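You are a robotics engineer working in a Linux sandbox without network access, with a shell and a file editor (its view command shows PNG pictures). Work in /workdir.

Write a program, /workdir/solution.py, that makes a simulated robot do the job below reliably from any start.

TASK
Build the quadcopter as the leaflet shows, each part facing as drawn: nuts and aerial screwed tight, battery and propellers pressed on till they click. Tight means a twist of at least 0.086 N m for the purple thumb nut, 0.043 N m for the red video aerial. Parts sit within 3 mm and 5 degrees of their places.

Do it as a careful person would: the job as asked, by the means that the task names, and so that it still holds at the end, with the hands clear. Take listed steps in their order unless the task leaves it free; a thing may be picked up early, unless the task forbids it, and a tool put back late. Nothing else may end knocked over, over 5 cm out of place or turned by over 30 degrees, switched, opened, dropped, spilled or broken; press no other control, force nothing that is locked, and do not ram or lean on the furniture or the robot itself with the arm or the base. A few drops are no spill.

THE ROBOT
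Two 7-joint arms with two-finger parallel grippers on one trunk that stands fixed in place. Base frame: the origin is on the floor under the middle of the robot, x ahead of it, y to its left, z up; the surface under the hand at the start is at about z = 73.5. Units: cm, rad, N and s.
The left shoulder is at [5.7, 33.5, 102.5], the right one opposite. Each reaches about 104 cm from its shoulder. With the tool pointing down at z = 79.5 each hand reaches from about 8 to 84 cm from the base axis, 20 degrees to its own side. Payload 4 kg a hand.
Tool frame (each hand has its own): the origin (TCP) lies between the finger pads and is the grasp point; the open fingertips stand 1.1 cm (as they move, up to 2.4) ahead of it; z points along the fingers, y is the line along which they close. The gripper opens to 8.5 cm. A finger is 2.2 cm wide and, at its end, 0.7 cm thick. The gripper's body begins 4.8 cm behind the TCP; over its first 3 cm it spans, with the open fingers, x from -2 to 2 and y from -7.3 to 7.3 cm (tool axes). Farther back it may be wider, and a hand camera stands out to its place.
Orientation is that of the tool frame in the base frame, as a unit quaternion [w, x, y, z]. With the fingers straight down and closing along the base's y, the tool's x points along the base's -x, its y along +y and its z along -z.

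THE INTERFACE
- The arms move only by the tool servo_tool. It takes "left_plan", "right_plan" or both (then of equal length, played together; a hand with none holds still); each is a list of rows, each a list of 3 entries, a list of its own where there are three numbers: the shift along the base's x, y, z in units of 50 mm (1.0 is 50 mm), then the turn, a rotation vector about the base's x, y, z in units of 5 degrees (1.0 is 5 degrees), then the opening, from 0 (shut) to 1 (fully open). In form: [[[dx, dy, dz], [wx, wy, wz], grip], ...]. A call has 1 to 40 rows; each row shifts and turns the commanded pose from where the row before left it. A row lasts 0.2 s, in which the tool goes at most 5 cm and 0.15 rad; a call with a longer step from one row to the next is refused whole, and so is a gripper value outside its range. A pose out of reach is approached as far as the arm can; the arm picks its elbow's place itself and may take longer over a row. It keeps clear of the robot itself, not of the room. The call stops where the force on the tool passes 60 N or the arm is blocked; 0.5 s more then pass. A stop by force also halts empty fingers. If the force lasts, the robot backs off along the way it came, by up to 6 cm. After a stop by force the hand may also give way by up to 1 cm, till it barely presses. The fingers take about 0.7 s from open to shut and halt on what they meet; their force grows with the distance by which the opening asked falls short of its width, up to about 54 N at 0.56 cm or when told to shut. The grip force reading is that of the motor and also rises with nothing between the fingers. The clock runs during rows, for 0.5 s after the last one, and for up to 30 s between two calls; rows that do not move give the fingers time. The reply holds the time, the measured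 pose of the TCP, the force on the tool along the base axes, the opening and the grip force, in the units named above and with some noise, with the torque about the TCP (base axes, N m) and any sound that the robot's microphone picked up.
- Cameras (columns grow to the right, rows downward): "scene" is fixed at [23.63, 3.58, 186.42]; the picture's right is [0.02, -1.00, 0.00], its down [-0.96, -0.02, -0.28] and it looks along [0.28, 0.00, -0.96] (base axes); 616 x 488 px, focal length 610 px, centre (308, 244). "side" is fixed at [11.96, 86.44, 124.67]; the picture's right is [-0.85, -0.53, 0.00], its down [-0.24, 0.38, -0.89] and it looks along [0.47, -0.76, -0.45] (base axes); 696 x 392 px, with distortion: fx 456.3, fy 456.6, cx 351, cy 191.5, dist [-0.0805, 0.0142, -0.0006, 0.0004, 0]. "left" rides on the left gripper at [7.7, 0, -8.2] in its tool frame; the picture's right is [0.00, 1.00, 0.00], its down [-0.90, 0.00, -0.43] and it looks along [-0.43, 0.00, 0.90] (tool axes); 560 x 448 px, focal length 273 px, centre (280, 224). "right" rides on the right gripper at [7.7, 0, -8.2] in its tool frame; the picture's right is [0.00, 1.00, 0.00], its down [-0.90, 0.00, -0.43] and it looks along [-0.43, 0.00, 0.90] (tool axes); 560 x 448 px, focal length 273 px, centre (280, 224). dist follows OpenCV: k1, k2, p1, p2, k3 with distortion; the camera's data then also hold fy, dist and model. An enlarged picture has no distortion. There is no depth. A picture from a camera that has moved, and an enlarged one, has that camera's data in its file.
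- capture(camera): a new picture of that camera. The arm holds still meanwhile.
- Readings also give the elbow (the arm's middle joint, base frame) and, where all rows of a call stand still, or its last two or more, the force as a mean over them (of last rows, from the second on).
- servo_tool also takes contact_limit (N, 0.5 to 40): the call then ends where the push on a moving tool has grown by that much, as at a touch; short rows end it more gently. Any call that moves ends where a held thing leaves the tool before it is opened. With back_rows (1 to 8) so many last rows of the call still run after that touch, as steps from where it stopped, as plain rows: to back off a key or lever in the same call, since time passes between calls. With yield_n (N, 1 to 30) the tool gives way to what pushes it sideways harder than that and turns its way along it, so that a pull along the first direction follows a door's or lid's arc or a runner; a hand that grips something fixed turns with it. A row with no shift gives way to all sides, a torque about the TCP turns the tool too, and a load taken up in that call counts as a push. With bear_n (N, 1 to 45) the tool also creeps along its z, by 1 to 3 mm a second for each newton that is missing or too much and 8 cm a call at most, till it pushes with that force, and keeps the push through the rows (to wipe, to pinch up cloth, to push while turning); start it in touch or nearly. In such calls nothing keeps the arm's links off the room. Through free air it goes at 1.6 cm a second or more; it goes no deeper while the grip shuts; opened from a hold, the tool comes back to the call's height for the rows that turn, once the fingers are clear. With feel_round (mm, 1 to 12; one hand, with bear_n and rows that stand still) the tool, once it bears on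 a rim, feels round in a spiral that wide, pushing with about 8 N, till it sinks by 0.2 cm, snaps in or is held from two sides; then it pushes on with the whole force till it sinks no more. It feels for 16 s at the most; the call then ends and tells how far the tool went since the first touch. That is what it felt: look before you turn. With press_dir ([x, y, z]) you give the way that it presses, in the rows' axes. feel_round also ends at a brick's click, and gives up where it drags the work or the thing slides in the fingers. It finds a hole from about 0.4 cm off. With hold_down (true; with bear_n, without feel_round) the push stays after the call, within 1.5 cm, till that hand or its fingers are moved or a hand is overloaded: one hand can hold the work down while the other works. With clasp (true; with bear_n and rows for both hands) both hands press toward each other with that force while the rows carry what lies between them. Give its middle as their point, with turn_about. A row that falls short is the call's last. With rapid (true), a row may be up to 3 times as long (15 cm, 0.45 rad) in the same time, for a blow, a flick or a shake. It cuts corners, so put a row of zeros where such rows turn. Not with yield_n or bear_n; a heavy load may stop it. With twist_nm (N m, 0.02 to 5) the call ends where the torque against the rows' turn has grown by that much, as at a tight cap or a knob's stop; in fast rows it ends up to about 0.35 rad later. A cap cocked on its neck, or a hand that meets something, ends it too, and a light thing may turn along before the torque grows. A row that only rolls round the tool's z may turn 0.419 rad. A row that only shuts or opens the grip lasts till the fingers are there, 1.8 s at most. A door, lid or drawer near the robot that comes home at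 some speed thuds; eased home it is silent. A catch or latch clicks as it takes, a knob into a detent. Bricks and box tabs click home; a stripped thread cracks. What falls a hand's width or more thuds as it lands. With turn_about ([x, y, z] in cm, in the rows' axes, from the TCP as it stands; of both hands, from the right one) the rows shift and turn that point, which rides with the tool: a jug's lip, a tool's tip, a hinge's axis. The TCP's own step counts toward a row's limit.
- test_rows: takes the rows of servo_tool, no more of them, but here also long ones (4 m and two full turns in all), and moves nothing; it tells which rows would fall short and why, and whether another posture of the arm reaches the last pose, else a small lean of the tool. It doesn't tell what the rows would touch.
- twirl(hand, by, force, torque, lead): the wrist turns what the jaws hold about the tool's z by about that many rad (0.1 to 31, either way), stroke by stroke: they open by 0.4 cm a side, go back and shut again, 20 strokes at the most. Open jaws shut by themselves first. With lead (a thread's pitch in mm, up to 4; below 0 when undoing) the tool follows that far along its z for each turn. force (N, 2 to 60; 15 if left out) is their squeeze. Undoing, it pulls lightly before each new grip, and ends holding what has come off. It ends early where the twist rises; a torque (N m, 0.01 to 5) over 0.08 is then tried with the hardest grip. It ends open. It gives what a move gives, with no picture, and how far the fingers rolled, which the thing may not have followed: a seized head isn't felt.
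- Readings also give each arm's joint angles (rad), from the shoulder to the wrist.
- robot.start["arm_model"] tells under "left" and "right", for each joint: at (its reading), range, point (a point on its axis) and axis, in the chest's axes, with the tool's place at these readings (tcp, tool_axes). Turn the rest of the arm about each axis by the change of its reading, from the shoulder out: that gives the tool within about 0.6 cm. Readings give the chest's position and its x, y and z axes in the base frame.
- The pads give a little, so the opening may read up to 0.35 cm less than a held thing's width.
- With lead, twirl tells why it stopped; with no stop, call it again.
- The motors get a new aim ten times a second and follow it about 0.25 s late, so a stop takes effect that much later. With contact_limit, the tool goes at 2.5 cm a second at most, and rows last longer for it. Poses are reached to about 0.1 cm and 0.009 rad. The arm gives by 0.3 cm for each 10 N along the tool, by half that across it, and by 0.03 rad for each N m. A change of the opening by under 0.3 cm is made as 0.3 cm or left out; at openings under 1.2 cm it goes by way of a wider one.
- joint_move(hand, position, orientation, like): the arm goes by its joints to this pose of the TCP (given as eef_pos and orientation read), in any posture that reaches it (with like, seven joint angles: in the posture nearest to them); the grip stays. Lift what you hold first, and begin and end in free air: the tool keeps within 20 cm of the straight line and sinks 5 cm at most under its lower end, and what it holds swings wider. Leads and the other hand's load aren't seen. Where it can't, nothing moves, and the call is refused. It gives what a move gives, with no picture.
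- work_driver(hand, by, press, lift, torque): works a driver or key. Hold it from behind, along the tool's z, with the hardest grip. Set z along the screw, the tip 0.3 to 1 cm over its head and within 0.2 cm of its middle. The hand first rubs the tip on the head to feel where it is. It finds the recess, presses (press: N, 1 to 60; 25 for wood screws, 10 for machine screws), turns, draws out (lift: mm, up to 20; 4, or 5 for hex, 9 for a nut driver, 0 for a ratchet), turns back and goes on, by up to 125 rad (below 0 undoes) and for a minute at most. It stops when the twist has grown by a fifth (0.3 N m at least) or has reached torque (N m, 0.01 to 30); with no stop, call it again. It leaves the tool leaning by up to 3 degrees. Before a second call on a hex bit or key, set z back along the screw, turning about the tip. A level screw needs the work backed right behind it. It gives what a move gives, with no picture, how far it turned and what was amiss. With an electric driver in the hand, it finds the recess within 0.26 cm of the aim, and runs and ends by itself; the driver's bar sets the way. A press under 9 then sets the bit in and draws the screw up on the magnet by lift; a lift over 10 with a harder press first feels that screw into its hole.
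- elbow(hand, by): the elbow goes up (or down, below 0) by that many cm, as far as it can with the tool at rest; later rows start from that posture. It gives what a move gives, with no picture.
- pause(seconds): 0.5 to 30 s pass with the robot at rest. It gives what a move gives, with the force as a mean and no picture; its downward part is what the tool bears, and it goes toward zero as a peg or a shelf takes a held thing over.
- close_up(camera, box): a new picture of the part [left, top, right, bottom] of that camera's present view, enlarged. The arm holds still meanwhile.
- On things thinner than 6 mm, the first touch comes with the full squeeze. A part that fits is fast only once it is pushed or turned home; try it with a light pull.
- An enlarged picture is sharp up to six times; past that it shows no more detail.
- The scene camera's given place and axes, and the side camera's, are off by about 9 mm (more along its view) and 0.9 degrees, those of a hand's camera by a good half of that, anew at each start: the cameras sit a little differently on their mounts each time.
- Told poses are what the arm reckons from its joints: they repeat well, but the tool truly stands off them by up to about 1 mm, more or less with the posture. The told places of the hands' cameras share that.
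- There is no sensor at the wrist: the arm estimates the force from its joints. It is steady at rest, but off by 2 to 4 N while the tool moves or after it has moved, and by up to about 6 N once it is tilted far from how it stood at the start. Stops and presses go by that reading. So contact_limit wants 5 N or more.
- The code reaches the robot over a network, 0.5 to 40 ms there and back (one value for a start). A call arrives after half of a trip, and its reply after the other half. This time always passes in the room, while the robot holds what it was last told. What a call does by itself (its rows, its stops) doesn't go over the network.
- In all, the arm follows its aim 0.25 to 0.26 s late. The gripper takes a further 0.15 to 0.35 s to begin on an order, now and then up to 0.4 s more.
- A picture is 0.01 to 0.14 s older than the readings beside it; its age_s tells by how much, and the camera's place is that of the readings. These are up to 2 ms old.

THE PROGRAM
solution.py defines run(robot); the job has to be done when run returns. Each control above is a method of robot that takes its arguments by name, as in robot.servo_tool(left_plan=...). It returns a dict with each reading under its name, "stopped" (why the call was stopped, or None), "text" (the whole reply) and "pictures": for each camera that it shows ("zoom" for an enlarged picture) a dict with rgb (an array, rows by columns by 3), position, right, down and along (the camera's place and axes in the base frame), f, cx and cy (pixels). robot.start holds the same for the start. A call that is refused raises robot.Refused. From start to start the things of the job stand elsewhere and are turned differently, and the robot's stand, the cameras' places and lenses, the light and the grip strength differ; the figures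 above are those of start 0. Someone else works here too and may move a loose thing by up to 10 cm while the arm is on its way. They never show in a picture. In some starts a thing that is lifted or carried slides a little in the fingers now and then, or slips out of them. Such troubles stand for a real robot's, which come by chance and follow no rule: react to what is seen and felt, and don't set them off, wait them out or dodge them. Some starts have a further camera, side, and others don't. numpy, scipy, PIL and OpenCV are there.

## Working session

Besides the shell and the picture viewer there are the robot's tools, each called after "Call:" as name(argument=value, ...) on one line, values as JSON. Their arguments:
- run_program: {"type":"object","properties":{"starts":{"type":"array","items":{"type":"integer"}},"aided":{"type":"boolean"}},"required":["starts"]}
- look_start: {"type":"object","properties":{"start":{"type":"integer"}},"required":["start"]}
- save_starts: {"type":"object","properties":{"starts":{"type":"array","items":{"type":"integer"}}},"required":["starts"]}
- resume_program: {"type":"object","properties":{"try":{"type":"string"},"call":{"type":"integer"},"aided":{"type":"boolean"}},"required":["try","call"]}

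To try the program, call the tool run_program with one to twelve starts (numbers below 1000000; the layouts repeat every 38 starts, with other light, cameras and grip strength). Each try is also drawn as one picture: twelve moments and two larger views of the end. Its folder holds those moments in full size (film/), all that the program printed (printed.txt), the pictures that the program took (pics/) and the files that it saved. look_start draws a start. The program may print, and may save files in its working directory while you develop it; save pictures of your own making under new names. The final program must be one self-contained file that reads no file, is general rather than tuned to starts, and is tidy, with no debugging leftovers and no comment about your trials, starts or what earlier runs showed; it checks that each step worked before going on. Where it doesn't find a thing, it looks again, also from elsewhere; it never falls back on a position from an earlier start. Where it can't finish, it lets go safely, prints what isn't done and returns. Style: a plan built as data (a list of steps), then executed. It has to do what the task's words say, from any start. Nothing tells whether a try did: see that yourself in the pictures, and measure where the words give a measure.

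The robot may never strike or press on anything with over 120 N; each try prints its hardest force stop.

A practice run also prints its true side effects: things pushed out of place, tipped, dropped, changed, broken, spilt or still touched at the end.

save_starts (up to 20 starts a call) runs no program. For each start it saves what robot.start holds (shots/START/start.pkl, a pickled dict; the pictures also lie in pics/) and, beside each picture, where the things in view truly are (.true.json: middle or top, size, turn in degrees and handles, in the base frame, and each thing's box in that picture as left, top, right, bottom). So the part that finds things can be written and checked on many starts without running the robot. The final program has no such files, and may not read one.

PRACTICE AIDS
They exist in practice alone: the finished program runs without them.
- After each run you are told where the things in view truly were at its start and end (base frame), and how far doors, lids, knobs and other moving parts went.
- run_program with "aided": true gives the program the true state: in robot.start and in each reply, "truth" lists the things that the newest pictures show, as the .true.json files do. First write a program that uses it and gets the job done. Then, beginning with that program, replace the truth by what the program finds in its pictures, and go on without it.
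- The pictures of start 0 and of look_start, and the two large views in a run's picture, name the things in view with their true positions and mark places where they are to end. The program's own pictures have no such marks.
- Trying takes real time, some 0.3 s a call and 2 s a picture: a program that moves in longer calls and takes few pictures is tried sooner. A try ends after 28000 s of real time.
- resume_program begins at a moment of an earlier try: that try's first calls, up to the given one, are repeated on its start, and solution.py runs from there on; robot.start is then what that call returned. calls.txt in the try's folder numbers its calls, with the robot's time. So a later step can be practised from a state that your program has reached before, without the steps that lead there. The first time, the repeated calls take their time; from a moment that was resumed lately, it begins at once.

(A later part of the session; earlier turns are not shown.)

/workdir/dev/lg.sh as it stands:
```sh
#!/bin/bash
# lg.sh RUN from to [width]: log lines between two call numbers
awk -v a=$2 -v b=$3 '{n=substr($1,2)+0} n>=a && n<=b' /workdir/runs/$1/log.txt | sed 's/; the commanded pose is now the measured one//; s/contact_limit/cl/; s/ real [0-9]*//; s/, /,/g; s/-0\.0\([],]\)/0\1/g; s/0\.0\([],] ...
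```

```bash
cd /workdir && cat src/f_hand.py src/j_move.py
```

```text
# ----------------------------------------------------------------------------
# The hands: reach, motion and pictures.
# ----------------------------------------------------------------------------

DOWN = turn("y", 180)
FULL_OPENING = 8.5
CAMERA_MOUNT = pose([[0, -0.9026, -0.4305], [1, 0, 0], [0, -0.4305, 0.9026]], (7.695, 0, -8.084))
UPPER_ARM, FOREARM, WRIST = 42.1, 31.4, 31.0
EASY_POSTURE = [-0.2, 0.5, -0.8, 1.3, 0.3, 1.4, 2.5]


@lru_cache(None)
def whole_hand(tenths):
    return Shape(gripper(tenths / 10) + wrist())


def form_of_hand(width):
    return whole_hand(round(10 * width))


@lru_cache(None)
def fingers(tenths):
    """The gripper as it hides things from its own camera."""
    return Shape(gripper(tenths / 10, 0.06))


class Trouble(Exception):
    """A step did not go as planned."""


def tool_at(place, yaw, lean=0.0):
    """A tool pointing down; a lean tips it away from its camera's side, which goes down."""
    return shift(*place) @ turn("z", yaw) @ turn("y", -lean) @ DOWN


def lean_and_yaw(T):
    """Split a tool's orientation into a lean (rotation vector) and a yaw."""
    axis = np.cross(-UP, T[:3, 2])
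    lean = unit(axis) * np.arctan2(np.linalg.norm(axis), -T[2, 2])
    return lean, yaw_of(from_step(np.r_[0, 0, 0, -lean]) @ T @ DOWN)


class Hand:
    def __init__(self, robot, name, readings):
        self.robot, self.name, self.readings = robot, name, readings
        self.side = 1 if name == "left" else -1
        self.shoulder = np.add(robot.start["chest position"], robot.start["arm_model"][name]["point"][1])
        self.opening = min(FULL_OPENING, self.width)
        self.correction = np.eye(4)
        self.bias = np.zeros(3)
        self.shunned = []
        self.parked = False
        self.clicked = False
        self.load, self.load_pose, self.grip, self.origin = None, None, None, None

    def reading(self, key):
        return self.readings[f"{self.name}_{key}"]

    @property
    def width(self):
        return self.reading("grip_width")

    @property
    def tool(self):
        rotation = Rotation.from_quat(np.roll(self.reading("orientation"), -1)).as_matrix()
        return pose(rotation, self.reading("eef_pos") + self.bias)

    @property
    def mount(self):
        return CAMERA_MOUNT @ self.correction

    def send(self, control, **arguments):
        reply = getattr(self.robot, control)(**arguments)
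        self.readings.update(reply)
        self.clicked |= any(sound in str(reply.get("heard")) for sound in ("snap", "click"))
        return reply

    # Reach

    def bearing(self, T):
        return np.degrees(np.arctan2(*(apply(T, (0, 0, -WRIST)) - self.shoulder)[1::-1]))

    def posture(self, T):
        """The arm's stretch, the wrist's bend and its roll for tool poses, with the elbow up."""
        to_wrist = T[..., :3, 3] - WRIST * T[..., :3, 2] - self.shoulder
        stretch = np.linalg.norm(to_wrist, axis=-1, keepdims=True)
        ahead = to_wrist / stretch
        along = np.minimum(UPPER_ARM, (stretch ** 2 + UPPER_ARM ** 2 - FOREARM ** 2) / (2 * stretch))
        elbow = ahead * along + unit(UP - ahead * ahead[..., 2:]) * np.sqrt(UPPER_ARM ** 2 - along ** 2)
        x, y, z = np.einsum("...ji,...j->i...", T[..., :3, :3], unit(to_wrist - elbow))
        return stretch[..., 0], np.degrees(np.arccos(np.clip(z, -1, 1))), np.degrees(np.arctan2(y, x))

    def strain(self, T):
        """How awkward tool poses are for the arm: 0 when easy, above 1 when out of reach."""
        stretch, bend, roll = self.posture(T)
        limits = [(stretch - 63) / 9, (35 - stretch) / 8, (bend - 98) / 14, (25 - bend) / 15, (abs(roll) - 130) / 28]
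        for failed, strain in self.shunned:
            limits.append(strain * (np.abs(T - failed)[..., :3, :] * [10, 10, 10, 1] < 3).all((-1, -2)))
        return np.maximum(0, np.max(limits, 0))

    # Motion

    def route(self, start, goal, fineness=1.0):
        """Poses from start to goal, turning the way that keeps the wrist within its range, and slow on the way down."""
        (lean0, yaw0), (lean1, yaw1) = lean_and_yaw(start), lean_and_yaw(goal)
        roll0 = self.posture(start)[2]
        if np.allclose(start, self.tool, atol=1e-6):
            measured = -self.side * np.degrees(self.reading("joint angles")[6])
            roll0 = measured + wrap(roll0 - measured)
        expected = self.posture(goal)[2] - roll0 + wrap(self.bearing(goal) - self.bearing(start))
        spin = expected + wrap(yaw1 - yaw0 - expected)
        if abs(wrap(spin)) < 10:
            spin = wrap(spin)
        way = goal[:3, 3] - start[:3, 3]
        angle = abs(spin) + np.degrees(np.linalg.norm(lean1 - lean0))
        descent = -way[2] * (goal[2, 3] < TABLE + 14)
        count = max(1, int(np.ceil(max(np.linalg.norm(way) / 3.5, angle / 7.5, descent / 1.2) / fineness)))
        return [from_step(np.r_[start[:3, 3] + s * way, lean0 + s * (lean1 - lean0)])
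                @ turn("z", yaw0 + s * spin) @ DOWN for s in np.arange(1, count + 1) / count]

    def row(self, step=(0, 0, 0), rotation=(0, 0, 0)):
        return [[float(d) / 5 for d in step], [float(np.degrees(w)) / 5 for w in rotation],
                float(np.clip(self.opening / FULL_OPENING, 0, 1))]

    def play(self, rows, **options):
        for first in range(0, len(rows), 40):
            reply = self.send("servo_tool", **{f"{self.name}_plan": rows[first:first + 40]}, **options)
            if reply["stopped"]:
                break
        return reply

    def go(self, *goals, **options):
        """Move through the goals; whether it got there undisturbed."""
        poses = [self.tool]
        for goal in goals:
            poses += self.route(poses[-1], goal)
        rows = [self.row(b[:3, 3] - a[:3, 3], to_step(b @ inverse(a))[3:]) for a, b in zip(poses, poses[1:])]
        return not self.play(rows, **options)["stopped"]

    def slide(self, way, stride=2.0, **options):
        """Move straight by a vector, in rows of that length."""
        count = max(1, int(np.ceil(np.linalg.norm(way) / stride)))
        return self.play([self.row(np.asarray(way) / count)] * count, **options)

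    def unwind(self, height):
        """Rise to a height, and there bring the joints into the posture that has the most reach."""
        self.go(shift(z=height - self.tool[2, 3]) @ self.tool)
        self.parked = False
        with suppress(self.robot.Refused):
            self.send("joint_move", hand=self.name, position=[45, 32 * self.side, height],
                      orientation=[0, 0, 1, 0], like=EASY_POSTURE)

    def miss(self, goal):
        """By how much the tool is off a pose, turns counted at a lever of 5 cm."""
        step = to_step(inverse(goal) @ self.tool)
        return max(np.linalg.norm(step[:3]), 5 * np.linalg.norm(step[3:]))

    def set_opening(self, width):
        self.opening = width
        self.play([self.row()])

    def bear(self, force, rows=5):
        """Push along the tool's axis; a force of 1 eases off again."""
        self.play([self.row()] * rows, bear_n=force)

    # Pictures

    def aimed_at(self, point, yaw, lean, distance):
        """The tool pose from which the camera looks straight at a point."""
        T = tool_at(point, yaw, lean)
        return T @ shift(*-apply(self.mount, (0, 0, distance)))

    def shoot(self, middle, share):
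        """An enlarged picture; its middle and its size are given as shares of the whole."""
        size = np.array(self.robot.start["pictures"][self.name]["rgb"].shape[1::-1])
        half = np.clip(share, 1 / 6, 0.99) / 2
        middle = np.clip(middle, half, 1 - half)
        box = np.clip(np.round([(middle - half) * size, (middle + half) * size], 1), 0, size)
        picture = self.robot.close_up(camera=self.name, box=box.ravel().tolist())["pictures"]["zoom"]
        view = View(picture, self.correction)
        view.tool, view.fingers = view.told @ inverse(CAMERA_MOUNT), fingers(round(10 * self.width))
        self.bias = view.tool[:3, 3] - self.reading("eef_pos")
        return view

    def shoot_at(self, points, margin=0.8):
        """An enlarged picture that just takes in the points."""
        lens = self.robot.start["pictures"][self.name]
        size = np.array(lens["rgb"].shape[1::-1], float)
        local = apply(inverse(self.tool @ self.mount), points)
        depth = np.maximum(local[:, 2:], 2.0)
        pixels, pad = (lens["cx"], lens["cy"]) + lens["f"] * local[:, :2] / depth, lens["f"] * margin / depth
        low, high = np.clip((pixels - pad).min(0) / size, 0, 1), np.clip((pixels + pad).max(0) / size, 0, 1)
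        return self.shoot((low + high) / 2, (high - low).max())

    def calibrate(self, sightings, shape):
        """Correct the camera's mount so that the sightings (view, pose) of one thing on the table agree."""
        corners = shape.points[::max(1, len(shape.points) // 40)]
        seen = [(view.told, apply(inverse(view.camera) @ T, corners)) for view, T in sightings]

        def errors(values):
            truth = sightings[0][1].copy()
            truth = flat(*truth[:2, 3] + values[6:8], yaw_of(truth) + values[8], TABLE)
            gaps = []
            for told, local in seen:
                expected = apply(inverse(told @ from_step(values[:6])) @ truth, corners)
                gaps.append((expected[:, :2] / expected[:, 2:] - local[:, :2] / local[:, 2:]) * 20)
            return np.r_[np.ravel(gaps), 0.1 * values[:3], 5 * values[3:6]]

        solution = least_squares(errors, np.zeros(9), loss="soft_l1", f_scale=0.05)
        self.correction = from_step(solution.x[:6])
        return np.sqrt(np.mean(solution.fun ** 2))


# ----------------------------------------------------------------------------
# Moving through free air.
# ----------------------------------------------------------------------------

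RISES = (0, 0.7, 1.5, 2.5, 3.5, 5, 6.5, 8, 12, 17, 24)


class Mover:
    def __init__(self, robot):
        readings = dict(robot.start)
        self.hands = [Hand(robot, name, readings) for name in ("left", "right")]
        self.bench = Bench()

    def park(self, hand):
        if not hand.parked:
            self.cross(hand, tool_at((38, 54 * hand.side, TABLE + 32), 90 * hand.side))
            hand.parked = True

    def head_for(self, hand, goal):
        """Move to a pose in free air, or as near as the arm can, with the other hand out of the way."""
        self.park(self.hands[hand is self.hands[0]])
        hand.parked = False
        self.cross(hand, goal)

    def travel(self, hand, goal):
        self.head_for(hand, goal)
        if hand.miss(goal) > 0.4:
            hand.go(goal)
        if hand.miss(goal) > 0.4:
            hand.shunned.append((goal, 2.0))
            raise Trouble(f"the {hand.name} hand fell short of its pose")

    def cross(self, hand, goal):
        """Move to a pose over all that lies between. A load is kept low, so that it can't fall far."""
        forms = [(form_of_hand(max(hand.width, hand.opening)), UPRIGHT)]
        route = [hand.tool, *hand.route(hand.tool, goal, 0.5)]
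        if hand.load:
            forms.append((hand.load.kind.bounds, hand.load_pose))
            route = [shift(z=min(hand.tool[2, 3], goal[2, 3]) - T[2, 3]) @ T for T in route]

        def is_clear(T):
            return all(apply(T @ held, form.points)[:, 2].min() > TABLE + 1.0
                       and self.bench.room(form, T @ held, [hand.load], 1.2) >= 1.2 for form, held in forms)

        rises = [next((rise for rise in RISES if is_clear(shift(z=rise) @ T)), RISES[-1]) for T in route]
        heights = np.where(rises, [T[2, 3] + rise for T, rise in zip(route, rises)], 0)
        route = [shift(z=max(0, z - T[2, 3])) @ T for T, z in zip(route, ndimage.maximum_filter1d(heights, 7))]
        arrived = hand.go(*route[:-1:2], route[-1], goal)
        self.check_load(hand)
        if not arrived:
            raise Trouble(f"the {hand.name} hand was stopped on its way")

    def check_load(self, hand):
        part = hand.load
        if part and hand.width < 0.1:
            hand.set_opening(1.5)
            part.ride_on(None)
            hand.load, part.pose = None, None
            raise Trouble(f"the {part.kind.name} slipped out of the fingers")
        if part and hand.width < hand.grip.width - 0.45:
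            hand.grip = replace(hand.grip, width=hand.width)
            raise Trouble(f"the {part.kind.name} has shifted in the fingers")
```

```bash
cd /workdir && for f in runs/0[2-4]*/log.txt; do l=$(grep -m1 'hardest press' $f | cut -c1-260); [ -n "$l" ] && echo "$f $l" && grep 'hardest press' $f | tail -1 | grep -o 'hardest press.*' | cut -c1-80; done; sed -n 560,590p runs/049_start135/calls.txt | cut -c1-200
```

```text
runs/049_start135/log.txt [584] r 4  t1632 p[40.18,-4.68,81.18] e[0.0,0.0,0.0] w4.28 F[-0.6,-0.8,-0.4] right hand out of reach, approached as far as the arm can: row 2 (row 2: joint 2, 6, 7 at its end (1 is at the shoulder); short by 0.1 cm and 0.105 rad) the right upper arm leant on s
hardest press of base, trunk or arm so far: 59 N stops so far: 1
560 1579.4 s close_up
561 1580.5 s servo_tool
562 1582.0 s servo_tool
563 1583.3 s servo_tool
564 1583.3 s close_up
565 1584.2 s servo_tool
566 1585.4 s servo_tool
567 1586.1 s servo_tool
568 1589.1 s servo_tool
569 1590.2 s servo_tool
570 1591.2 s servo_tool
571 1592.5 s servo_tool
572 1596.8 s servo_tool
573 1603.0 s servo_tool
574 1603.0 s close_up
575 1606.2 s servo_tool
576 1606.2 s close_up
577 1609.4 s servo_tool
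578 1609.4 s close_up
579 1612.7 s servo_tool
580 1612.8 s close_up
581 1615.9 s servo_tool
582 1615.9 s close_up
583 1631.0 s servo_tool
584 1632.1 s servo_tool
585 1632.8 s servo_tool
586 1633.6 s servo_tool
587 1634.3 s servo_tool
588 1640.9 s servo_tool
589 1641.8 s servo_tool
590 1644.8 s joint_move
```

```bash
cd /workdir && dev/lg.sh 049_start135 555 590 400 | grep -v fit#; grep -c 'out of reach' runs/04[49]_*/log.txt
```

```text
[556] r 13  t1563 p[35.87,1.29,86.6] e[-0.03,0.02,0.01] w8.52 F[1.1,-0.4,0.1]
[557] < examine 1.0
[557] > move_aside aerial[40,1.9,74.2]
[557] > take aerial[40,1.9,74.2] left lean7/7 open3.3 cost0.27
[558] r 19  t1574 p[37.86,-53.95,105.48] e[-0.18,0.08,-0.01] w8.52 F[1.6,-0.6,-1.1]
[559] l 23  t1579 p[38.96,-0.55,80.83] e[-0.11,0.01,-0.01] w4.28 F[0.4,0.4,-0.1]
[561] l 2  t1580 p[39.31,-0.23,78.86] e[-0.07,0.05,-0.02] w3.29 F[-0.8,-0.6,0.3]
[562] l 3 {'cl': 8} t1582 p[39.64,-0.26,76.41] e[-0.03,0.08,0] w3.29 F[-0.6,0.3,0.6]
[563] l 1  t1583 p[39.63,-0.26,76.41] e[-0.04,0.08,0] w1.76 F[-0.5,0.1,0.7]
[565] l 1  t1584 p[39.65,-0.32,77.94] e[-0.02,0.04,0.06] w1.76 F[-0.4,-0.2,-1.5]
[565] < take 1.0
[565] > set_down left 
[566] l 3  t1585 p[39.59,-0.42,78.26] e[-0.04,-0.01,0.04] w1.76 F[-1.0,-0.4,-1.2]
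[566] > lower left  
[567] l 1  t1586 p[39.67,-0.32,78.25] e[0.01,0.04,0.03] w1.76 F[-1.5,-0.7,-0.9]
[568] l 14 {'cl': 6} t1589 p[39.67,-0.3,76.39] e[0,0,0] w1.76 F[-1.2,-0.6,0.5] stopped in row 12 (left hand): the force on the tool changed by as much as was asked; the commanded pose now lies on the row's line,as far along as the tool got
[568] < lower -0.068
[569] l 1  t1590 p[39.6,-0.37,76.38] e[-0.07,-0.07,-0.01] w2.52 F[-1.2,-0.6,-0.4]
[570] l 2  t1591 p[39.11,-0.38,80.92] e[0.01,-0.09,0.07] w2.52 F[0.7,0.7,-0.4]
[571] l 4  t1592 p[38.32,-0.33,86.87] e[-0.02,-0.06,0.06] w2.52 F[-0.8,-0.1,-0.7]
[571] > examine aerial[40,2.0,74.3]
[572] l 19  t1597 p[38.02,53.98,105.41] e[0,-0.08,-0.03] w2.52 F[-1.7,-0.5,-1.4]
[573] r 28  t1603 p[39.92,-2.19,86.74] e[-0.25,0.11,0.07] w8.52 F[0.8,-0.7,-1.2]
[575] r 13  t1606 p[44.04,0.49,86.69] e[-0.19,0.05,0.12] w8.52 F[0,-1.2,-1.5]
[577] r 13  t1609 p[42.7,5.27,86.67] e[-0.22,0.09,0.15] w8.52 F[1.8,-1.7,-1.2]
[579] r 13  t1613 p[37.9,5.74,86.66] e[-0.21,0.16,0.16] w8.52 F[2.0,-1.6,-0.7]
[581] r 13  t1616 p[35.79,1.13,86.71] e[-0.25,0.02,0.23] w8.52 F[2.8,-1.1,-0.7]
[582] < examine 1.0
[582] > move_aside aerial[40.1,1.8,74.2]
[582] > take aerial[40.1,1.8,74.2] right lean36/53 open3.3 cost1.72
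[583] r 40  t1631 p[38.85,-3.98,80.42] e[-0.22,-0.14,0.04] w4.28 F[0.9,-0.6,-0.9]
[584] r 4  t1632 p[40.18,-4.68,81.18] e[0,0,0] w4.28 F[-0.6,-0.8,-0.4] right hand out of reach,approached as far as the arm can: row 2 (row 2: joint 2,6,7 at its end (1 is at the shoulder); short by 0.1 cm and 0.105 rad) the right upper arm leant on something,up to 59 N hardest press of base,trunk or arm so far: 59 N stops so far: 1 stopped in row 3 (right hand): the arm was blocked (upper arm on 
[584] TROUBLE the right hand was stopped on its way
[584] > let_go left
[584] > let_go right
[585] r 6  t1633 p[40.32,-4.73,81.94] e[0.14,-0.05,-9.56] w4.28 F[0.3,-1.2,-0.2] right hand out of reach,approached as far as the arm can: row 1 (row 1: joint 6,7 at its end (1 is at the shoulder); short by 0.9 cm and 0.0 rad) hardest press of base,trunk or arm so far: 59 N stops so far: 1
[586] r 5  t1634 p[40.47,-4.77,82.8] e[0.29,-0.09,-18.26] w4.28 F[-0.2,-1.1,-1.5] right hand out of reach,approached as far as the arm can: row 1 (row 1: joint 6,7 at its end (1 is at the shoulder); short by 1.1 cm and 0.0 rad) hardest press of base,trunk or arm so far: 59 N stops so far: 1
[587] r 5  t1634 p[40.64,-4.79,83.54] e[0.46,-0.11,-26.22] w4.32 F[-0.1,-0.8,-0.4] right hand out of reach,approached as far as the arm can: row 1 (row 1: joint 6,7 at its end (1 is at the shoulder); short by 1.0 cm and 0.0 rad) hardest press of base,trunk or arm so far: 59 N stops so far: 1
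[588] r 30  t1641 p[37.93,-54.04,105.55] e[0.39,-0.15,-26.18] w4.28 F[0.3,-0.1,-1.5] hardest press of base,trunk or arm so far: 59 N stops so far: 1
[588] > review
[589] l 2  t1642 p[38.01,53.96,111.99] e[-0.01,-0.1,-0.01] w2.52 F[-0.1,0.2,-1.1] hardest press of base,trunk or arm so far: 59 N stops so far: 1
[590] l joint_move {'hand': 'left','position': [45,32,112.0],'orientation': [0,0,1,0],'like': [-0.2,0.5,-0.8,1.3,0.3,1.4,2.5]} t1645 p[44.92,32.05,111.98] e[0,0,0] w2.52 F[-1.0,0.9,0.1] hardest press of base,trunk or arm so far: 59 N stops so far: 1
runs/044_start114/log.txt:0
runs/044_start116/log.txt:0
runs/044_start117/log.txt:0
runs/044_start119/log.txt:0
runs/044_start121/log.txt:0
runs/044_start123/log.txt:0
runs/044_start125/log.txt:3
runs/044_start126/log.txt:0
runs/044_start127/log.txt:0
runs/044_start128/log.txt:0
runs/044_start130/log.txt:0
runs/044_start132/log.txt:0
runs/049_start133/log.txt:0
runs/049_start135/log.txt:8
runs/049_start136/log.txt:0
runs/049_start137/log.txt:0
runs/049_start152/log.txt:0
runs/049_start153/log.txt:0
runs/049_start154/log.txt:0
runs/049_start156/log.txt:0
runs/049_start158/log.txt:2
runs/049_start160/log.txt:0
runs/049_start163/log.txt:0
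runs/049_start166/log.txt:0
```

```bash
cd /workdir && grep '^\[584\]' runs/049_start135/log.txt | head -1; dev/lg.sh 049_start135 515 557 260 | grep -v 'fit#.*pin_down'; grep 'out of reach' runs/049_start158/log.txt | cut -c1-300
```

```text
[584] r 4  t1632 p[40.18,-4.68,81.18] e[0.0,0.0,0.0] w4.28 F[-0.6,-0.8,-0.4] right hand out of reach, approached as far as the arm can: row 2 (row 2: joint 2, 6, 7 at its end (1 is at the shoulder); short by 0.1 cm and 0.105 rad) the right upper arm leant on something, up to 59 N hardest press of base, trunk or arm so far: 59 N stops so far: 1 stopped in row 3 (right hand): the arm was blocked (upper arm on something outside); the commanded pose is now the measured one
[515] l 1  t1502 p[46.49,-6.92,81.35] e[0,0,0] w2.28 F[-0.9,0.8,-0.6]
[515] > measure
[516]   fit#516 measure_drone drone score 0.86 n702 d[0,0.11,0] rot[0,0,-1.4]
[516]   fit#516 measure thumb nut score 0.72 n174 d[0,0.01,-0.01] rot[-0.2,0,0]
[516] < seated rear right nut [0,0.01,-0.01] tilt 0.2 yaw -0.0
[517] l 1  t1503 p[46.52,-6.89,81.21] e[0,-0.02,-0.04] w2.28 F[-0.9,0.6,-0.2]
[517] > tighten
[518] l 1  t1504 p[46.53,-6.89,81.21] e[0.01,-0.02,-0.04] w1.48 F[-1.0,0.8,0.6]
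[519] l 5 {'bear_n': 15} t1506 p[46.53,-6.9,81.2] e[0,0,0] w1.48 F[-5.0,5.4,15.7] T-0.1
[520] l 1 {'bear_n': 15} t1507 p[46.53,-6.9,81.2] e[0,0,0] w1.48 F[-4.7,4.8,14.7] T-0.11
[521] l 1 {'bear_n': 15} t1508 p[46.53,-6.9,81.2] e[0,0,0] w1.48 F[-4.4,4.6,14.5] T-0.1
[522] l 1 {'bear_n': 15} t1508 p[46.54,-6.91,81.2] e[0,0,0] w1.48 F[-4.6,4.8,15.4] T-0.06
[523] l 1 {'bear_n': 15} t1509 p[46.54,-6.91,81.2] e[0,0,0] w1.48 F[-4.5,4.7,13.9] T-0.09
[524] l 1 {'bear_n': 15} t1510 p[46.54,-6.93,81.2] e[0,0,0] w1.48 F[-4.8,4.6,14.6] T0.05
[525] l 1 {'bear_n': 15} t1510 p[46.52,-6.92,81.19] e[0,0,0] w1.48 F[-3.9,2.6,13.6] T0.06
[526] l 1 {'bear_n': 15} t1511 p[46.53,-6.93,81.18] e[0,0,0] w1.48 F[-4.6,3.5,14.8] T0.16
[527] l 1 {'bear_n': 15} t1512 p[46.53,-6.93,81.16] e[0,0,0] w1.51 F[-5.6,2.8,14.6] T0.16
[528] l 1 {'bear_n': 15} t1513 p[46.53,-6.93,81.16] e[0,0,0] w1.51 F[-5.1,3.9,14.3] T0.24
[529] l 1 {'bear_n': 15} t1513 p[46.51,-6.93,81.15] e[0,0,0] w1.51 F[-5.3,3.0,14.7] T0.26
[530] l 5 {'bear_n': 1} t1515 p[46.51,-6.9,81.15] e[0,0,0] w1.51 F[-0.1,-0.7,1.3] T0.03
[531] l 1  t1516 p[46.51,-6.91,81.02] e[0,-0.01,-0.13] w2.28 F[-1.3,-0.2,-1.3]
[531] < tighten 0.31
[532] l 2  t1517 p[46.51,-6.86,85.53] e[0.01,0.02,-0.12] w2.28 F[-1.9,0.1,-2.9]
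[532] > measure
[533]   fit#533 measure_drone drone score 0.86 n864 d[-0.05,-0.03,-0.01] rot[0,0,-0.2]
[533]   fit#533 measure thumb nut score 0.80 n187 d[0.04,0,-0.04] rot[-0.2,0.2,0]
[533] < seated rear right nut [0.04,0.01,-0.04] tilt 0.3 yaw -0.0
[533] STATE mount rear right nut
[533] > mount aerial
[533] > move_aside aerial[69.8,27.3,74.3]
[533] > take aerial[69.8,27.3,74.3] left lean0/0 open3.3 cost0.09
[534] l 14  t1523 p[70.98,25.13,80.6] e[0.04,0.06,-0.11] w4.28 F[-1.7,1.2,-0.7]
[535]   fit#535 spot aerial score 0.92 n515 d[0,0.15,0] rot[0,0,0.1]
[536] l 2  t1524 p[71.01,25.16,78.63] e[0.1,-0.03,-0.08] w3.29 F[-1.5,0.9,0.5]
[537] l 3 {'cl': 8} t1526 p[70.94,25.27,76.07] e[0.09,-0.01,-0.1] w3.29 F[-1.6,0.9,-0.8]
[538] l 1  t1527 p[70.95,25.27,76.08] e[0.1,-0.01,-0.09] w1.73 F[-1.7,1.0,-0.6]
[539]   fit#539 measure_grasp aerial score 0.83 n436 d[-0.01,0.01,0] rot[0.2,0.1,0.3]
[540] l 1  t1528 p[70.85,25.28,77.6] e[-0.01,0,-0.09] w1.73 F[-1.2,1.6,-3.1]
[540] < take 1.0
[540] > set_down left 
[541] l 18  t1532 p[39.97,-0.44,77.88] e[0.1,0,-0.13] w1.73 F[-1.0,0.8,-1.2]
[541] > lower left  
[542] l 1  t1533 p[39.86,-0.39,77.9] e[0.1,0.04,-0.11] w1.73 F[-0.8,0.7,-1.7]
[543] l 14 {'cl': 6} t1536 p[39.83,-0.42,76.15] e[0,0,0] w1.73 F[-1.9,0.5,1.2] stopped in row 11 (left hand): the force on the tool changed by as much as was asked; the commanded pose now lies on the row's line,as far along as the tool got
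[543] < lower 0.033
[544] l 1  t1537 p[39.84,-0.41,76.15] e[0.01,0.01,0] w2.48 F[-1.4,0.5,0.9]
[545] l 2  t1538 p[39.8,-0.41,80.64] e[0,0,-0.01] w2.48 F[-0.9,-0.7,-0.7]
[546] l 3  t1539 p[39.77,-0.4,86.69] e[0.01,0,0.04] w2.48 F[0,-1.0,-1.3]
[546] > examine aerial[40,2.0,74.3]
[547] l 19  t1544 p[37.94,54.08,105.48] e[-0.05,0.08,0.02] w2.48 F[-0.5,-2.6,-1.9]
[548] r 28  t1550 p[39.99,-2.15,86.59] e[-0.09,0.12,-0.02] w8.52 F[1.3,-1.1,0]
[550] r 13  t1554 p[44.04,0.47,86.55] e[-0.03,0.05,-0.1] w8.52 F[0.3,-2.4,-2.2]
[552] r 13  t1557 p[42.64,5.29,86.67] e[-0.12,0.1,-0.05] w8.52 F[1.8,-2.7,-1.4]
[554] r 13  t1560 p[37.94,5.58,86.72] e[-0.07,0.01,0.04] w8.52 F[1.5,-0.7,-1.3]
[556] r 13  t1563 p[35.87,1.29,86.6] e[-0.03,0.02,0.01] w8.52 F[1.1,-0.4,0.1]
[557] < examine 1.0
[557] > move_aside aerial[40,1.9,74.2]
[557] > take aerial[40,1.9,74.2] left lean7/7 open3.3 cost0.27
[620] r 2  t1746 p[35.82,15.19,80.67] e[2.77,-1.62,-2.48] w2.53 F[1.3,2.4,-2.0] right hand out of reach, approached as far as the arm can: row 1 (row 1: the arm would meet the other arm; short by 1.8 cm and 0.0 rad)
[622] r 12  t1747 p[35.79,15.25,80.86] e[0.73,-0.47,-7.26] w4.31 F[1.5,2.5,-1.8] right hand out of reach, approached as far as the arm can: row 1 (row 1: the arm would meet the other arm; short by 1.3 cm and 0.0 rad)
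```

```bash
cd /workdir && cat src/i_choose.py
```

```text
# ----------------------------------------------------------------------------
# Choosing: grasps, places to set things down, and the place to build.
# ----------------------------------------------------------------------------

LEANS = (0, 12, -12, 24, -24, 35, -35, 45, -45, 52, -52)
PLAYS = (1.5, 0.8)
LEAST_ROOM = 0.12
PINCH_TRIALS = 8000
STAND_OFF = shift(z=-4.5)
LIFT = np.arange(0, 6, 0.25)
RAKE_OPENING, RAKE_LENGTH, DRAG_LENGTH = 0.8, 8.0, 3.5


@dataclass
class Transfer:
    """A way to take a part somewhere; the hold is the tool's pose in the part's frame."""
    part: Part
    hand: Hand
    grip: Grip
    hold: np.ndarray
    opening: float
    goal: np.ndarray
    cost: float


def lean_of(T):
    return np.degrees(np.arccos(np.clip(-T[..., 2, 2], -1, 1)))


def jaws_at(point, across):
    """The frame at a point that has its y along the closing line and its z as nearly upright as may be."""
    ahead = unit(np.cross(across, UP))
    return pose(np.column_stack([ahead, across, np.cross(ahead, across)]), point)


def holds_on(grips, T, leans):
    """The grips, tool poses (in the part's frame) and drawbacks with which a part can be taken up.

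    A leaning finger dips one corner, so it holds the part near that corner, and deeper if it can.
    """
    for grip in grips:
        point = apply(T, grip.point)
        for across in (T[:3, :3] @ line for line in grip.level_lines(T)):
            frame = inverse(T) @ jaws_at(point, across)
            deepest = point[2] - TABLE - 0.2 - abs(across[2]) * (grip.width / 2 + 1.5)
            for lean in leans:
                sine, cosine = np.sin(np.radians(lean)), np.cos(np.radians(lean))
                aside = np.clip(sine, -0.5, 0.5)
                for depth in {min(deepest, grip.depth + more) for more in ((0, 0.6) if lean else (0,))}:
                    beyond = (depth - (1.1 - abs(aside)) * abs(sine)) / cosine
                    if beyond > -0.05:
                        hold = frame @ turn("y", -lean) @ DOWN @ shift(-aside, 0, beyond - fingertip(grip.width))
                        yield grip, hold, grip.drawback + max(0, 0.35 - beyond)


def room_to_grip(bench, part, T, grip, hold, opening):
    """The least gap around the hand, open and shut, when it is at a part in this pose."""
    tool, gap = T @ hold, 1.0
    for width in (opening, grip.width + 0.3):
        form = form_of_hand(width)
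        heights = apply(tool, form.points)[:, 2] - TABLE
        if heights.min() < 0.1 or heights[form.points[:, 2] < -3].min() < 0.8:
            return -1.0
        if form.gap(apply(inverse(hold), part.kind.cloud), 0.1) < 0.03:
            return -1.0
        gap = bench.room(form, tool, [part], gap)
    return gap


def pinch(part, tips):
    """The grip and the hold that fingers get with their tips in this pose, or None if they don't meet it squarely."""
    points = apply(inverse(tips), part.cloud)
    points = points[(abs(points[:, 0]) < 1.1) & (points[:, 2] < 0)]
    low, high = points[:, 1].min(), points[:, 1].max()
    inner = points[(abs(points[:, 0]) < 0.9) & (points[:, 2] < -0.25)]
    sides = [inner[abs(inner[:, 1] - y) < 0.07][:, ::2] for y in (low, high)]
    if not (0.5 < high - low < 7.5 and all(map(len, sides))):
        return None
    if cKDTree(sides[0]).query(sides[1])[0].min() > 0.15 + 0.15 * (high - low):
        return None
    frame = inverse(part.pose) @ tips @ shift(y=(low + high) / 2)
    x, z = np.concatenate(sides).mean(0)
    return Grip(apply(frame, (x, 0, z)), high - low, [frame[:3, 1]], -z), frame @ shift(z=-fingertip(high - low))


def seek_pinches(bench, hands, part):
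    """Makeshift grips, holds and drawbacks for a part that lies where none of its grips has room."""
    generator, found = np.random.default_rng(), []
    lines = np.array([line for grip in part.kind.grips for line in grip.lines]) @ part.pose[:3, :3].T
    lines = lines[abs(lines[:, 2]) < 0.7]
    for _ in range(PINCH_TRIALS if len(lines) else 0):
        lean, aside, depth = generator.uniform((-50, -0.8, 0.3), (50, 0.8, 1.0))
        tips = jaws_at(generator.choice(part.cloud), generator.choice(lines)) @ turn("y", lean) @ DOWN @ shift(aside, 0, depth)
        grip, hold = pinch(part, tips) or (None, None)
        if grip and min(hand.strain(part.pose @ hold) for hand in hands) < 1:
            if room_to_grip(bench, part, part.pose, grip, hold, grip.width + PLAYS[-1]) > LEAST_ROOM:
                found.append((grip, hold, 3 - min(grip.depth, 0.7) + 0.1 * np.linalg.norm(grip.point - part.shape.middle)))
        if len(found) == 60:
            break
    return found


def best_transfer(bench, hands, part, start, goals, straight):
    """The cheapest way to take a part from a pose to one of the goals, or None.

    If it is to go straight onto the drone, the tool has to point down, best with its camera over the drone.
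    """
    grips = [grip for grip in part.kind.grips if grip.drawback <= 1 or not straight]
    holds = list(holds_on(grips, start, (0,)) if straight else chain(holds_on(grips, start, LEANS), part.pinches))
    if not holds or not len(goals):
        return None
    grips, in_part, drawbacks = map(np.array, zip(*holds))
    picks, places = start @ in_part, np.array(goals)[:, None] @ in_part
    turning = np.arccos(np.clip(((places[..., :3, :3] * picks[:, :3, :3]).sum((-1, -2)) - 1) / 2, -1, 1))
    tips, half_widths = np.array([(fingertip(grip.width), grip.width / 2 + 1) for grip in grips]).T
    x, y, z, height = np.moveaxis(places[..., 2, :], -1, 0)
    barred = (height + tips * z - 1.1 * abs(x) - half_widths * abs(y) < TABLE) | (lean_of(places) > (2 if straight else 62))
    awkward = drawbacks + 0.05 * turning + (lean_of(picks) + lean_of(places)) / 80 + np.where(barred, np.inf, 0)
    inward = (bench.base.pose[:3, 3] - goals[0][:3, 3]) * (1, 1, 0)
    if straight and np.linalg.norm(inward) > 3:
        awkward += 0.02 * (np.linalg.norm(inward) - places[..., :3, 0] @ inward)
    strains = np.array([np.broadcast_arrays(*(np.maximum(hand.strain(T), hand.strain(T @ STAND_OFF)) for T in (picks, places)))
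                        for hand in hands])
    costs = awkward + np.where(strains.max(1) > 1, np.inf, 0.5 * (strains ** 2).sum(1))

    @lru_cache(None)
    def room_at_start(k):
        grip, hold = grips[k], in_part[k]
        openings = [min(FULL_OPENING, grip.width + play) for play in PLAYS]
        rooms = [room_to_grip(bench, part, start, grip, hold, opening) for opening in openings]
        return (rooms[0], openings[0]) if rooms[0] >= min(0.5, rooms[1]) else (rooms[1], openings[1])

    best = None
    for index in np.argsort(costs, axis=None)[:3000]:
        h, g, k = np.unravel_index(index, costs.shape)
        if costs[h, g, k] >= (best.cost - 0.05 if best else np.inf):
            break
        grip, hold, (room, opening) = grips[k], in_part[k], room_at_start(k)
        if room > LEAST_ROOM:
            room = min(room, room_to_grip(bench, part, goals[g], grip, hold, grip.width + 0.7))
            cost = costs[h, g, k] + max(0, 0.6 - room)
            if room > LEAST_ROOM and (best is None or cost < best.cost):
                best = Transfer(part, hands[h], grip, hold, opening, goals[g], cost)
    return best


def gap_to_drone(sites, points):
    """How far points lie from the finished drone's arms and body, for sites given as (x, y, yaw)."""
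    sites = np.asarray(sites, float)
    local = (points[:, :2] @ [1, 1j] - (sites[..., :2] @ [1, 1j])[..., None]) * np.exp(-1j * np.radians(sites[..., 2:] + 45))
    along, aside = np.maximum(abs(local.real), abs(local.imag)), np.minimum(abs(local.real), abs(local.imag))
    return np.minimum(np.hypot(np.maximum(along - STUD - MOTOR, 0), aside) - 1.6, abs(local) - 8.2)


def in_the_way(sites, part, T):
    """Whether a loose part in this pose hampers the building, or could no longer be taken up."""
    grip = apply(T, [part.kind.grips[0].point])
    wide_berth = 8.0 if part.kind in PROPELLERS else 4.0
    return ((gap_to_drone(sites, apply(T, part.kind.cloud[::25])).min(-1) < 1.5)
            | (gap_to_drone(sites, grip)[..., 0] < wide_berth))


def best_site(bench, hands):
    """Where to build, as (x, y, yaw): where the fewest things have to be moved beforehand."""
    here = (*bench.base.pose[:2, 3], yaw_of(bench.base.pose))
    sites = np.array([here, *product(range(36, 72, 2), range(-30, 31, 2), here[2] + np.arange(-45, 45, 15))])
    moved = np.arange(len(sites)) > 0
    motors = (sites[:, :2] @ [1, 1j])[:, None] + (STUD + MOTOR) * np.exp(1j * np.radians(sites[:, 2:] + CORNERS))
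    motors = np.stack([motors.real, motors.imag], -1)
    shoulders = np.array([hand.shoulder[:2] for hand in hands])
    to_motors = np.linalg.norm(motors - shoulders[:, None, None], axis=-1)
    to_middle = np.linalg.norm(sites[:, :2] - shoulders[:, None], axis=-1)
    reaches_motors = (to_motors.max(-1) < 69) & (to_motors.min(-1) > 30)
    reaches_body = (to_middle < 61) & (to_middle > 37)

    cost = moved * (1.0 + 0.01 * np.linalg.norm(sites[:, :2] - here[:2], axis=1) + 0.001 * abs(sites[:, 2] - here[2]))
    takes = np.linalg.norm(here[:2] - shoulders, axis=1) < 73
    cost += moved * ~(takes[:, None] & (to_middle < 69)).any(0)
    cost += 0.05 * np.maximum(0, to_middle.min(0) - 55)
    cost += 50 * ((to_motors.min(0).max(-1) > 68) | ~reaches_body.any(0) | (inland(bench.table, motors).min(-1) < 5))
    for part in bench.known([bench.base]):
        if part.kind is LEAFLET:
            cost += 50 * (gap_to_drone(sites, part.cloud[part.cloud[:, 2] < TABLE + 1]).min(-1) < 6)
        elif part.kind is STAND:
            cost += 50 * (gap_to_drone(sites, part.cloud[::25]).min(-1) < 2)
        else:
            takes = np.linalg.norm(part.middle[:2] - shoulders, axis=1) < 70
            delivers = takes[:, None] & (reaches_motors if part.kind in PROPELLERS else reaches_body)
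            hampers = in_the_way(sites, part, part.pose) & (moved | (part.kind not in EARLY))
            cost += np.maximum(hampers, 0.8 * ~delivers.any(0))
    return sites[cost.argmin()]


def free_spots(bench, hands, part, site):
    """Places with room for a part, however it lies, the best first."""
    spots = np.array(list(product(range(28, 80, 2), range(-56, 57, 2))), float)
    size = part.shape.radius
    others = np.concatenate([other.cloud[::8] for other in bench.known([part])])
    room = cKDTree(others[others[:, 2] < TABLE + 8, :2]).query(spots)[0] - size
    clear = gap_to_drone(site, spots) > max(size + 2, 8.5 if part.kind in PROPELLERS else 5)
    reach = np.array([np.linalg.norm(spots - hand.shoulder[:2], axis=1) for hand in hands])
    cost = (0.3 * np.maximum(0, 6 - room) + 0.03 * np.linalg.norm(spots - part.middle[:2], axis=1)
            + 0.1 * np.maximum(0, abs(reach - 51).min(0) - 11))
    order = [k for k in np.argsort(cost) if clear[k] and room[k] > 1.5 and inland(bench.table, spots[k]) > size + 3]
    chosen = []
    for spot in spots[order]:
        if all(np.linalg.norm(spot - other) > 5 for other in chosen):
            chosen.append(spot)
    return chosen


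def resting(kind, spot, rest=UPRIGHT):
    """The poses of a part at rest on a spot."""
    foot = np.r_[apply(rest, kind.shape.middle)[:2], apply(rest, kind.shape.points)[:, 2].min() * (tilt_of(rest) > 1)]
    return [flat(*spot, yaw, TABLE) @ shift(*-foot) @ rest for yaw in range(0, 360, 15)]


def tippings(part, tilt):
    """The ways to tilt a part by so much from upright that, let go of on the table, it ends more upright than it is."""
    lines = {tuple(line.round(3)) for grip in part.kind.grips for line in grip.level_lines(part.pose) if line[2] == 0}
    angles = np.arange(tilt + 6, 181, 2)
    for line in map(unit, sorted(lines)):
        ups = Rotation.from_rotvec(np.outer(angles, line), degrees=True).as_matrix()[:, 2]
        heights = ((part.kind.cloud.mean(0) - part.shape.points) @ ups.T).max(0)
        if angles[np.diff(heights, append=np.inf) > 0][0] < tilt_of(part.pose) - 40:
            yield from_step(np.r_[0, 0, 0, np.radians(tilt) * line])


def best_relay(bench, hands, part, site, seats):
    """A way to set a part down upright on a free spot from which it can go to its seat, or else toward that."""
    def transfer(start, spot, rests=(UPRIGHT,)):
        return best_transfer(bench, hands, part, start, [T for rest in rests for T in resting(part.kind, spot, rest)], False)

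    spots = free_spots(bench, hands, part, site)
    options = (transfer(part.pose, spot) for spot in spots)
    options = list(islice((way for way in options if way and best_transfer(bench, hands, part, way.goal, seats, True)), 3))
    if options:
        return options[np.argmin([option.cost + 0.1 * k for k, option in enumerate(options)])]
    middle = np.mean([hand.shoulder[:2] for hand in hands], 0) + (42, 0)
    spots = sorted(spots, key=lambda spot: np.linalg.norm(spot - middle))[:8]
    for tilt, spot in product([0, *range(10, int(tilt_of(part.pose)) - 50, 10)], spots):
        option = transfer(part.pose, spot, tippings(part, tilt) if tilt else [UPRIGHT])
        if option:
            return option
    for spot in spots:
        goals = resting(part.kind, spot, pose(part.pose[:3, :3]))
        goals = [T for T in goals[::2] if transfer(T, spot)] or goals[3:14]
        option = best_transfer(bench, hands, part, part.pose, goals, False)
        if option:
            return option
    return None


def can_be_taken(bench, hands, part, T):
    return best_transfer(bench, hands, part, T, [T], False) is not None


def best_rake(bench, hands, part):
    """A way to draw a part over the table with the fingertips, as (hand, first tool pose, shift), or None."""
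    form, cloud = form_of_hand(RAKE_OPENING), part.cloud
    options = []
    for hand, turned, lean, aside in product(hands, np.arange(-180, 180, 22.5), (0, 24, -24, 40, -40), (0, 1.5, -1.5)):
        outward = np.degrees(np.arctan2(*(part.middle - hand.shoulder)[1::-1])) + turned
        tool = tool_at(part.middle + aside * heading(outward + 90), outward + 180 * (lean < 0), lean)
        tool = shift(z=max(TABLE, cloud[:, 2].min()) + 0.25 - apply(tool, form.points)[:, 2].min()) @ tool
        while hand.strain(tool) < 2 and form.gap(apply(inverse(tool), cloud), 0.5) < 0.5:
            tool = shift(*0.5 * heading(outward)) @ tool
        way = -RAKE_LENGTH * heading(outward)
        if hand.strain(tool) < 0.95 and inland(bench.table, part.middle + way) > part.shape.radius:
            options.append((hand.strain(tool) + abs(turned) / 60 + abs(aside) / 4, hand, tool, way))
    for _, hand, tool, way in sorted(options, key=lambda option: option[0]):
        stages = [shift(*share * way) for share in np.linspace(0, 1, 6)]
        if (all(bench.room(form, stage @ tool, [part]) > 0.2 for stage in stages)
                and all(bench.room(part.shape, stage @ part.pose, [part]) > 0 for stage in stages[3:])):
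            return hand, tool, way
    return None


def best_drag(bench, hands):
    """A way to drag the drone clear of what lies against it, as (hold on one of its parts, shift), or None."""
    pieces = bench.pieces_of(bench.base)
    holds = [best_transfer(bench, hands, piece, piece.pose, [piece.pose], True) for piece in pieces]

    def merit(way):
        rooms = [bench.room(bench.drone.shape, shift(*share * way) @ bench.base.pose, pieces) for share in (0.3, 0.6, 1)]
        reach = min(np.linalg.norm((bench.base.middle + way - hand.shoulder)[:2]) for hand in hands)
        return sum(rooms) + 3 * min(0, *rooms) - 0.1 * abs(reach - 50)
    way = max((DRAG_LENGTH * heading(angle) for angle in range(0, 360, 20)), key=merit)
    return (min(filter(None, holds), key=lambda hold: hold.cost), way) if any(holds) else None


def way_out(bench, hand):
    """The shift after which a load can be lifted straight up, since something may hang over it."""
    forms = [(hand.load.shape, hand.tool @ hand.load_pose), (form_of_hand(hand.width), hand.tool)]
    margins = [max(0.15, bench.room(form, T, [hand.load], 0.5)) for form, T in forms]

    def drawback(way):
        shifts = [*np.linspace(0, way, 8)[1:], *(way + rise * UP for rise in LIFT)]
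        shortfalls = [margin - bench.room(form, shift(*step) @ T, [hand.load], margin)
                      for step in shifts for (form, T), margin in zip(forms, margins)]
        return sum(shortfalls) + np.linalg.norm(way) / 10
    ways = [0.3 * UP + length * heading(angle) for length in (1.5, 3.5, 5.5) for angle in range(0, 360, 30)]
    return 0.3 * UP if drawback(0.3 * UP) < 0.3 else min([0.3 * UP, *ways], key=drawback)


def best_berth(bench, hand, site):
    """Where to put a load down again: where it came from, if that is an open place on the table, or on a free spot."""
    part, origin = hand.load, hand.origin
    on_table = apply(origin, part.shape.points)[:, 2].min() < TABLE + 0.6
    if on_table and all(bench.room(part.shape, shift(z=rise) @ origin, [part], 0.5) > 0.3 for rise in LIFT):
        return origin
    goals = [resting(part.kind, spot, pose(origin[:3, :3]))[0] for spot in free_spots(bench, [hand], part, site)[:6]]
    return min(goals, key=lambda T: hand.strain(T @ inverse(hand.load_pose)), default=origin)
```

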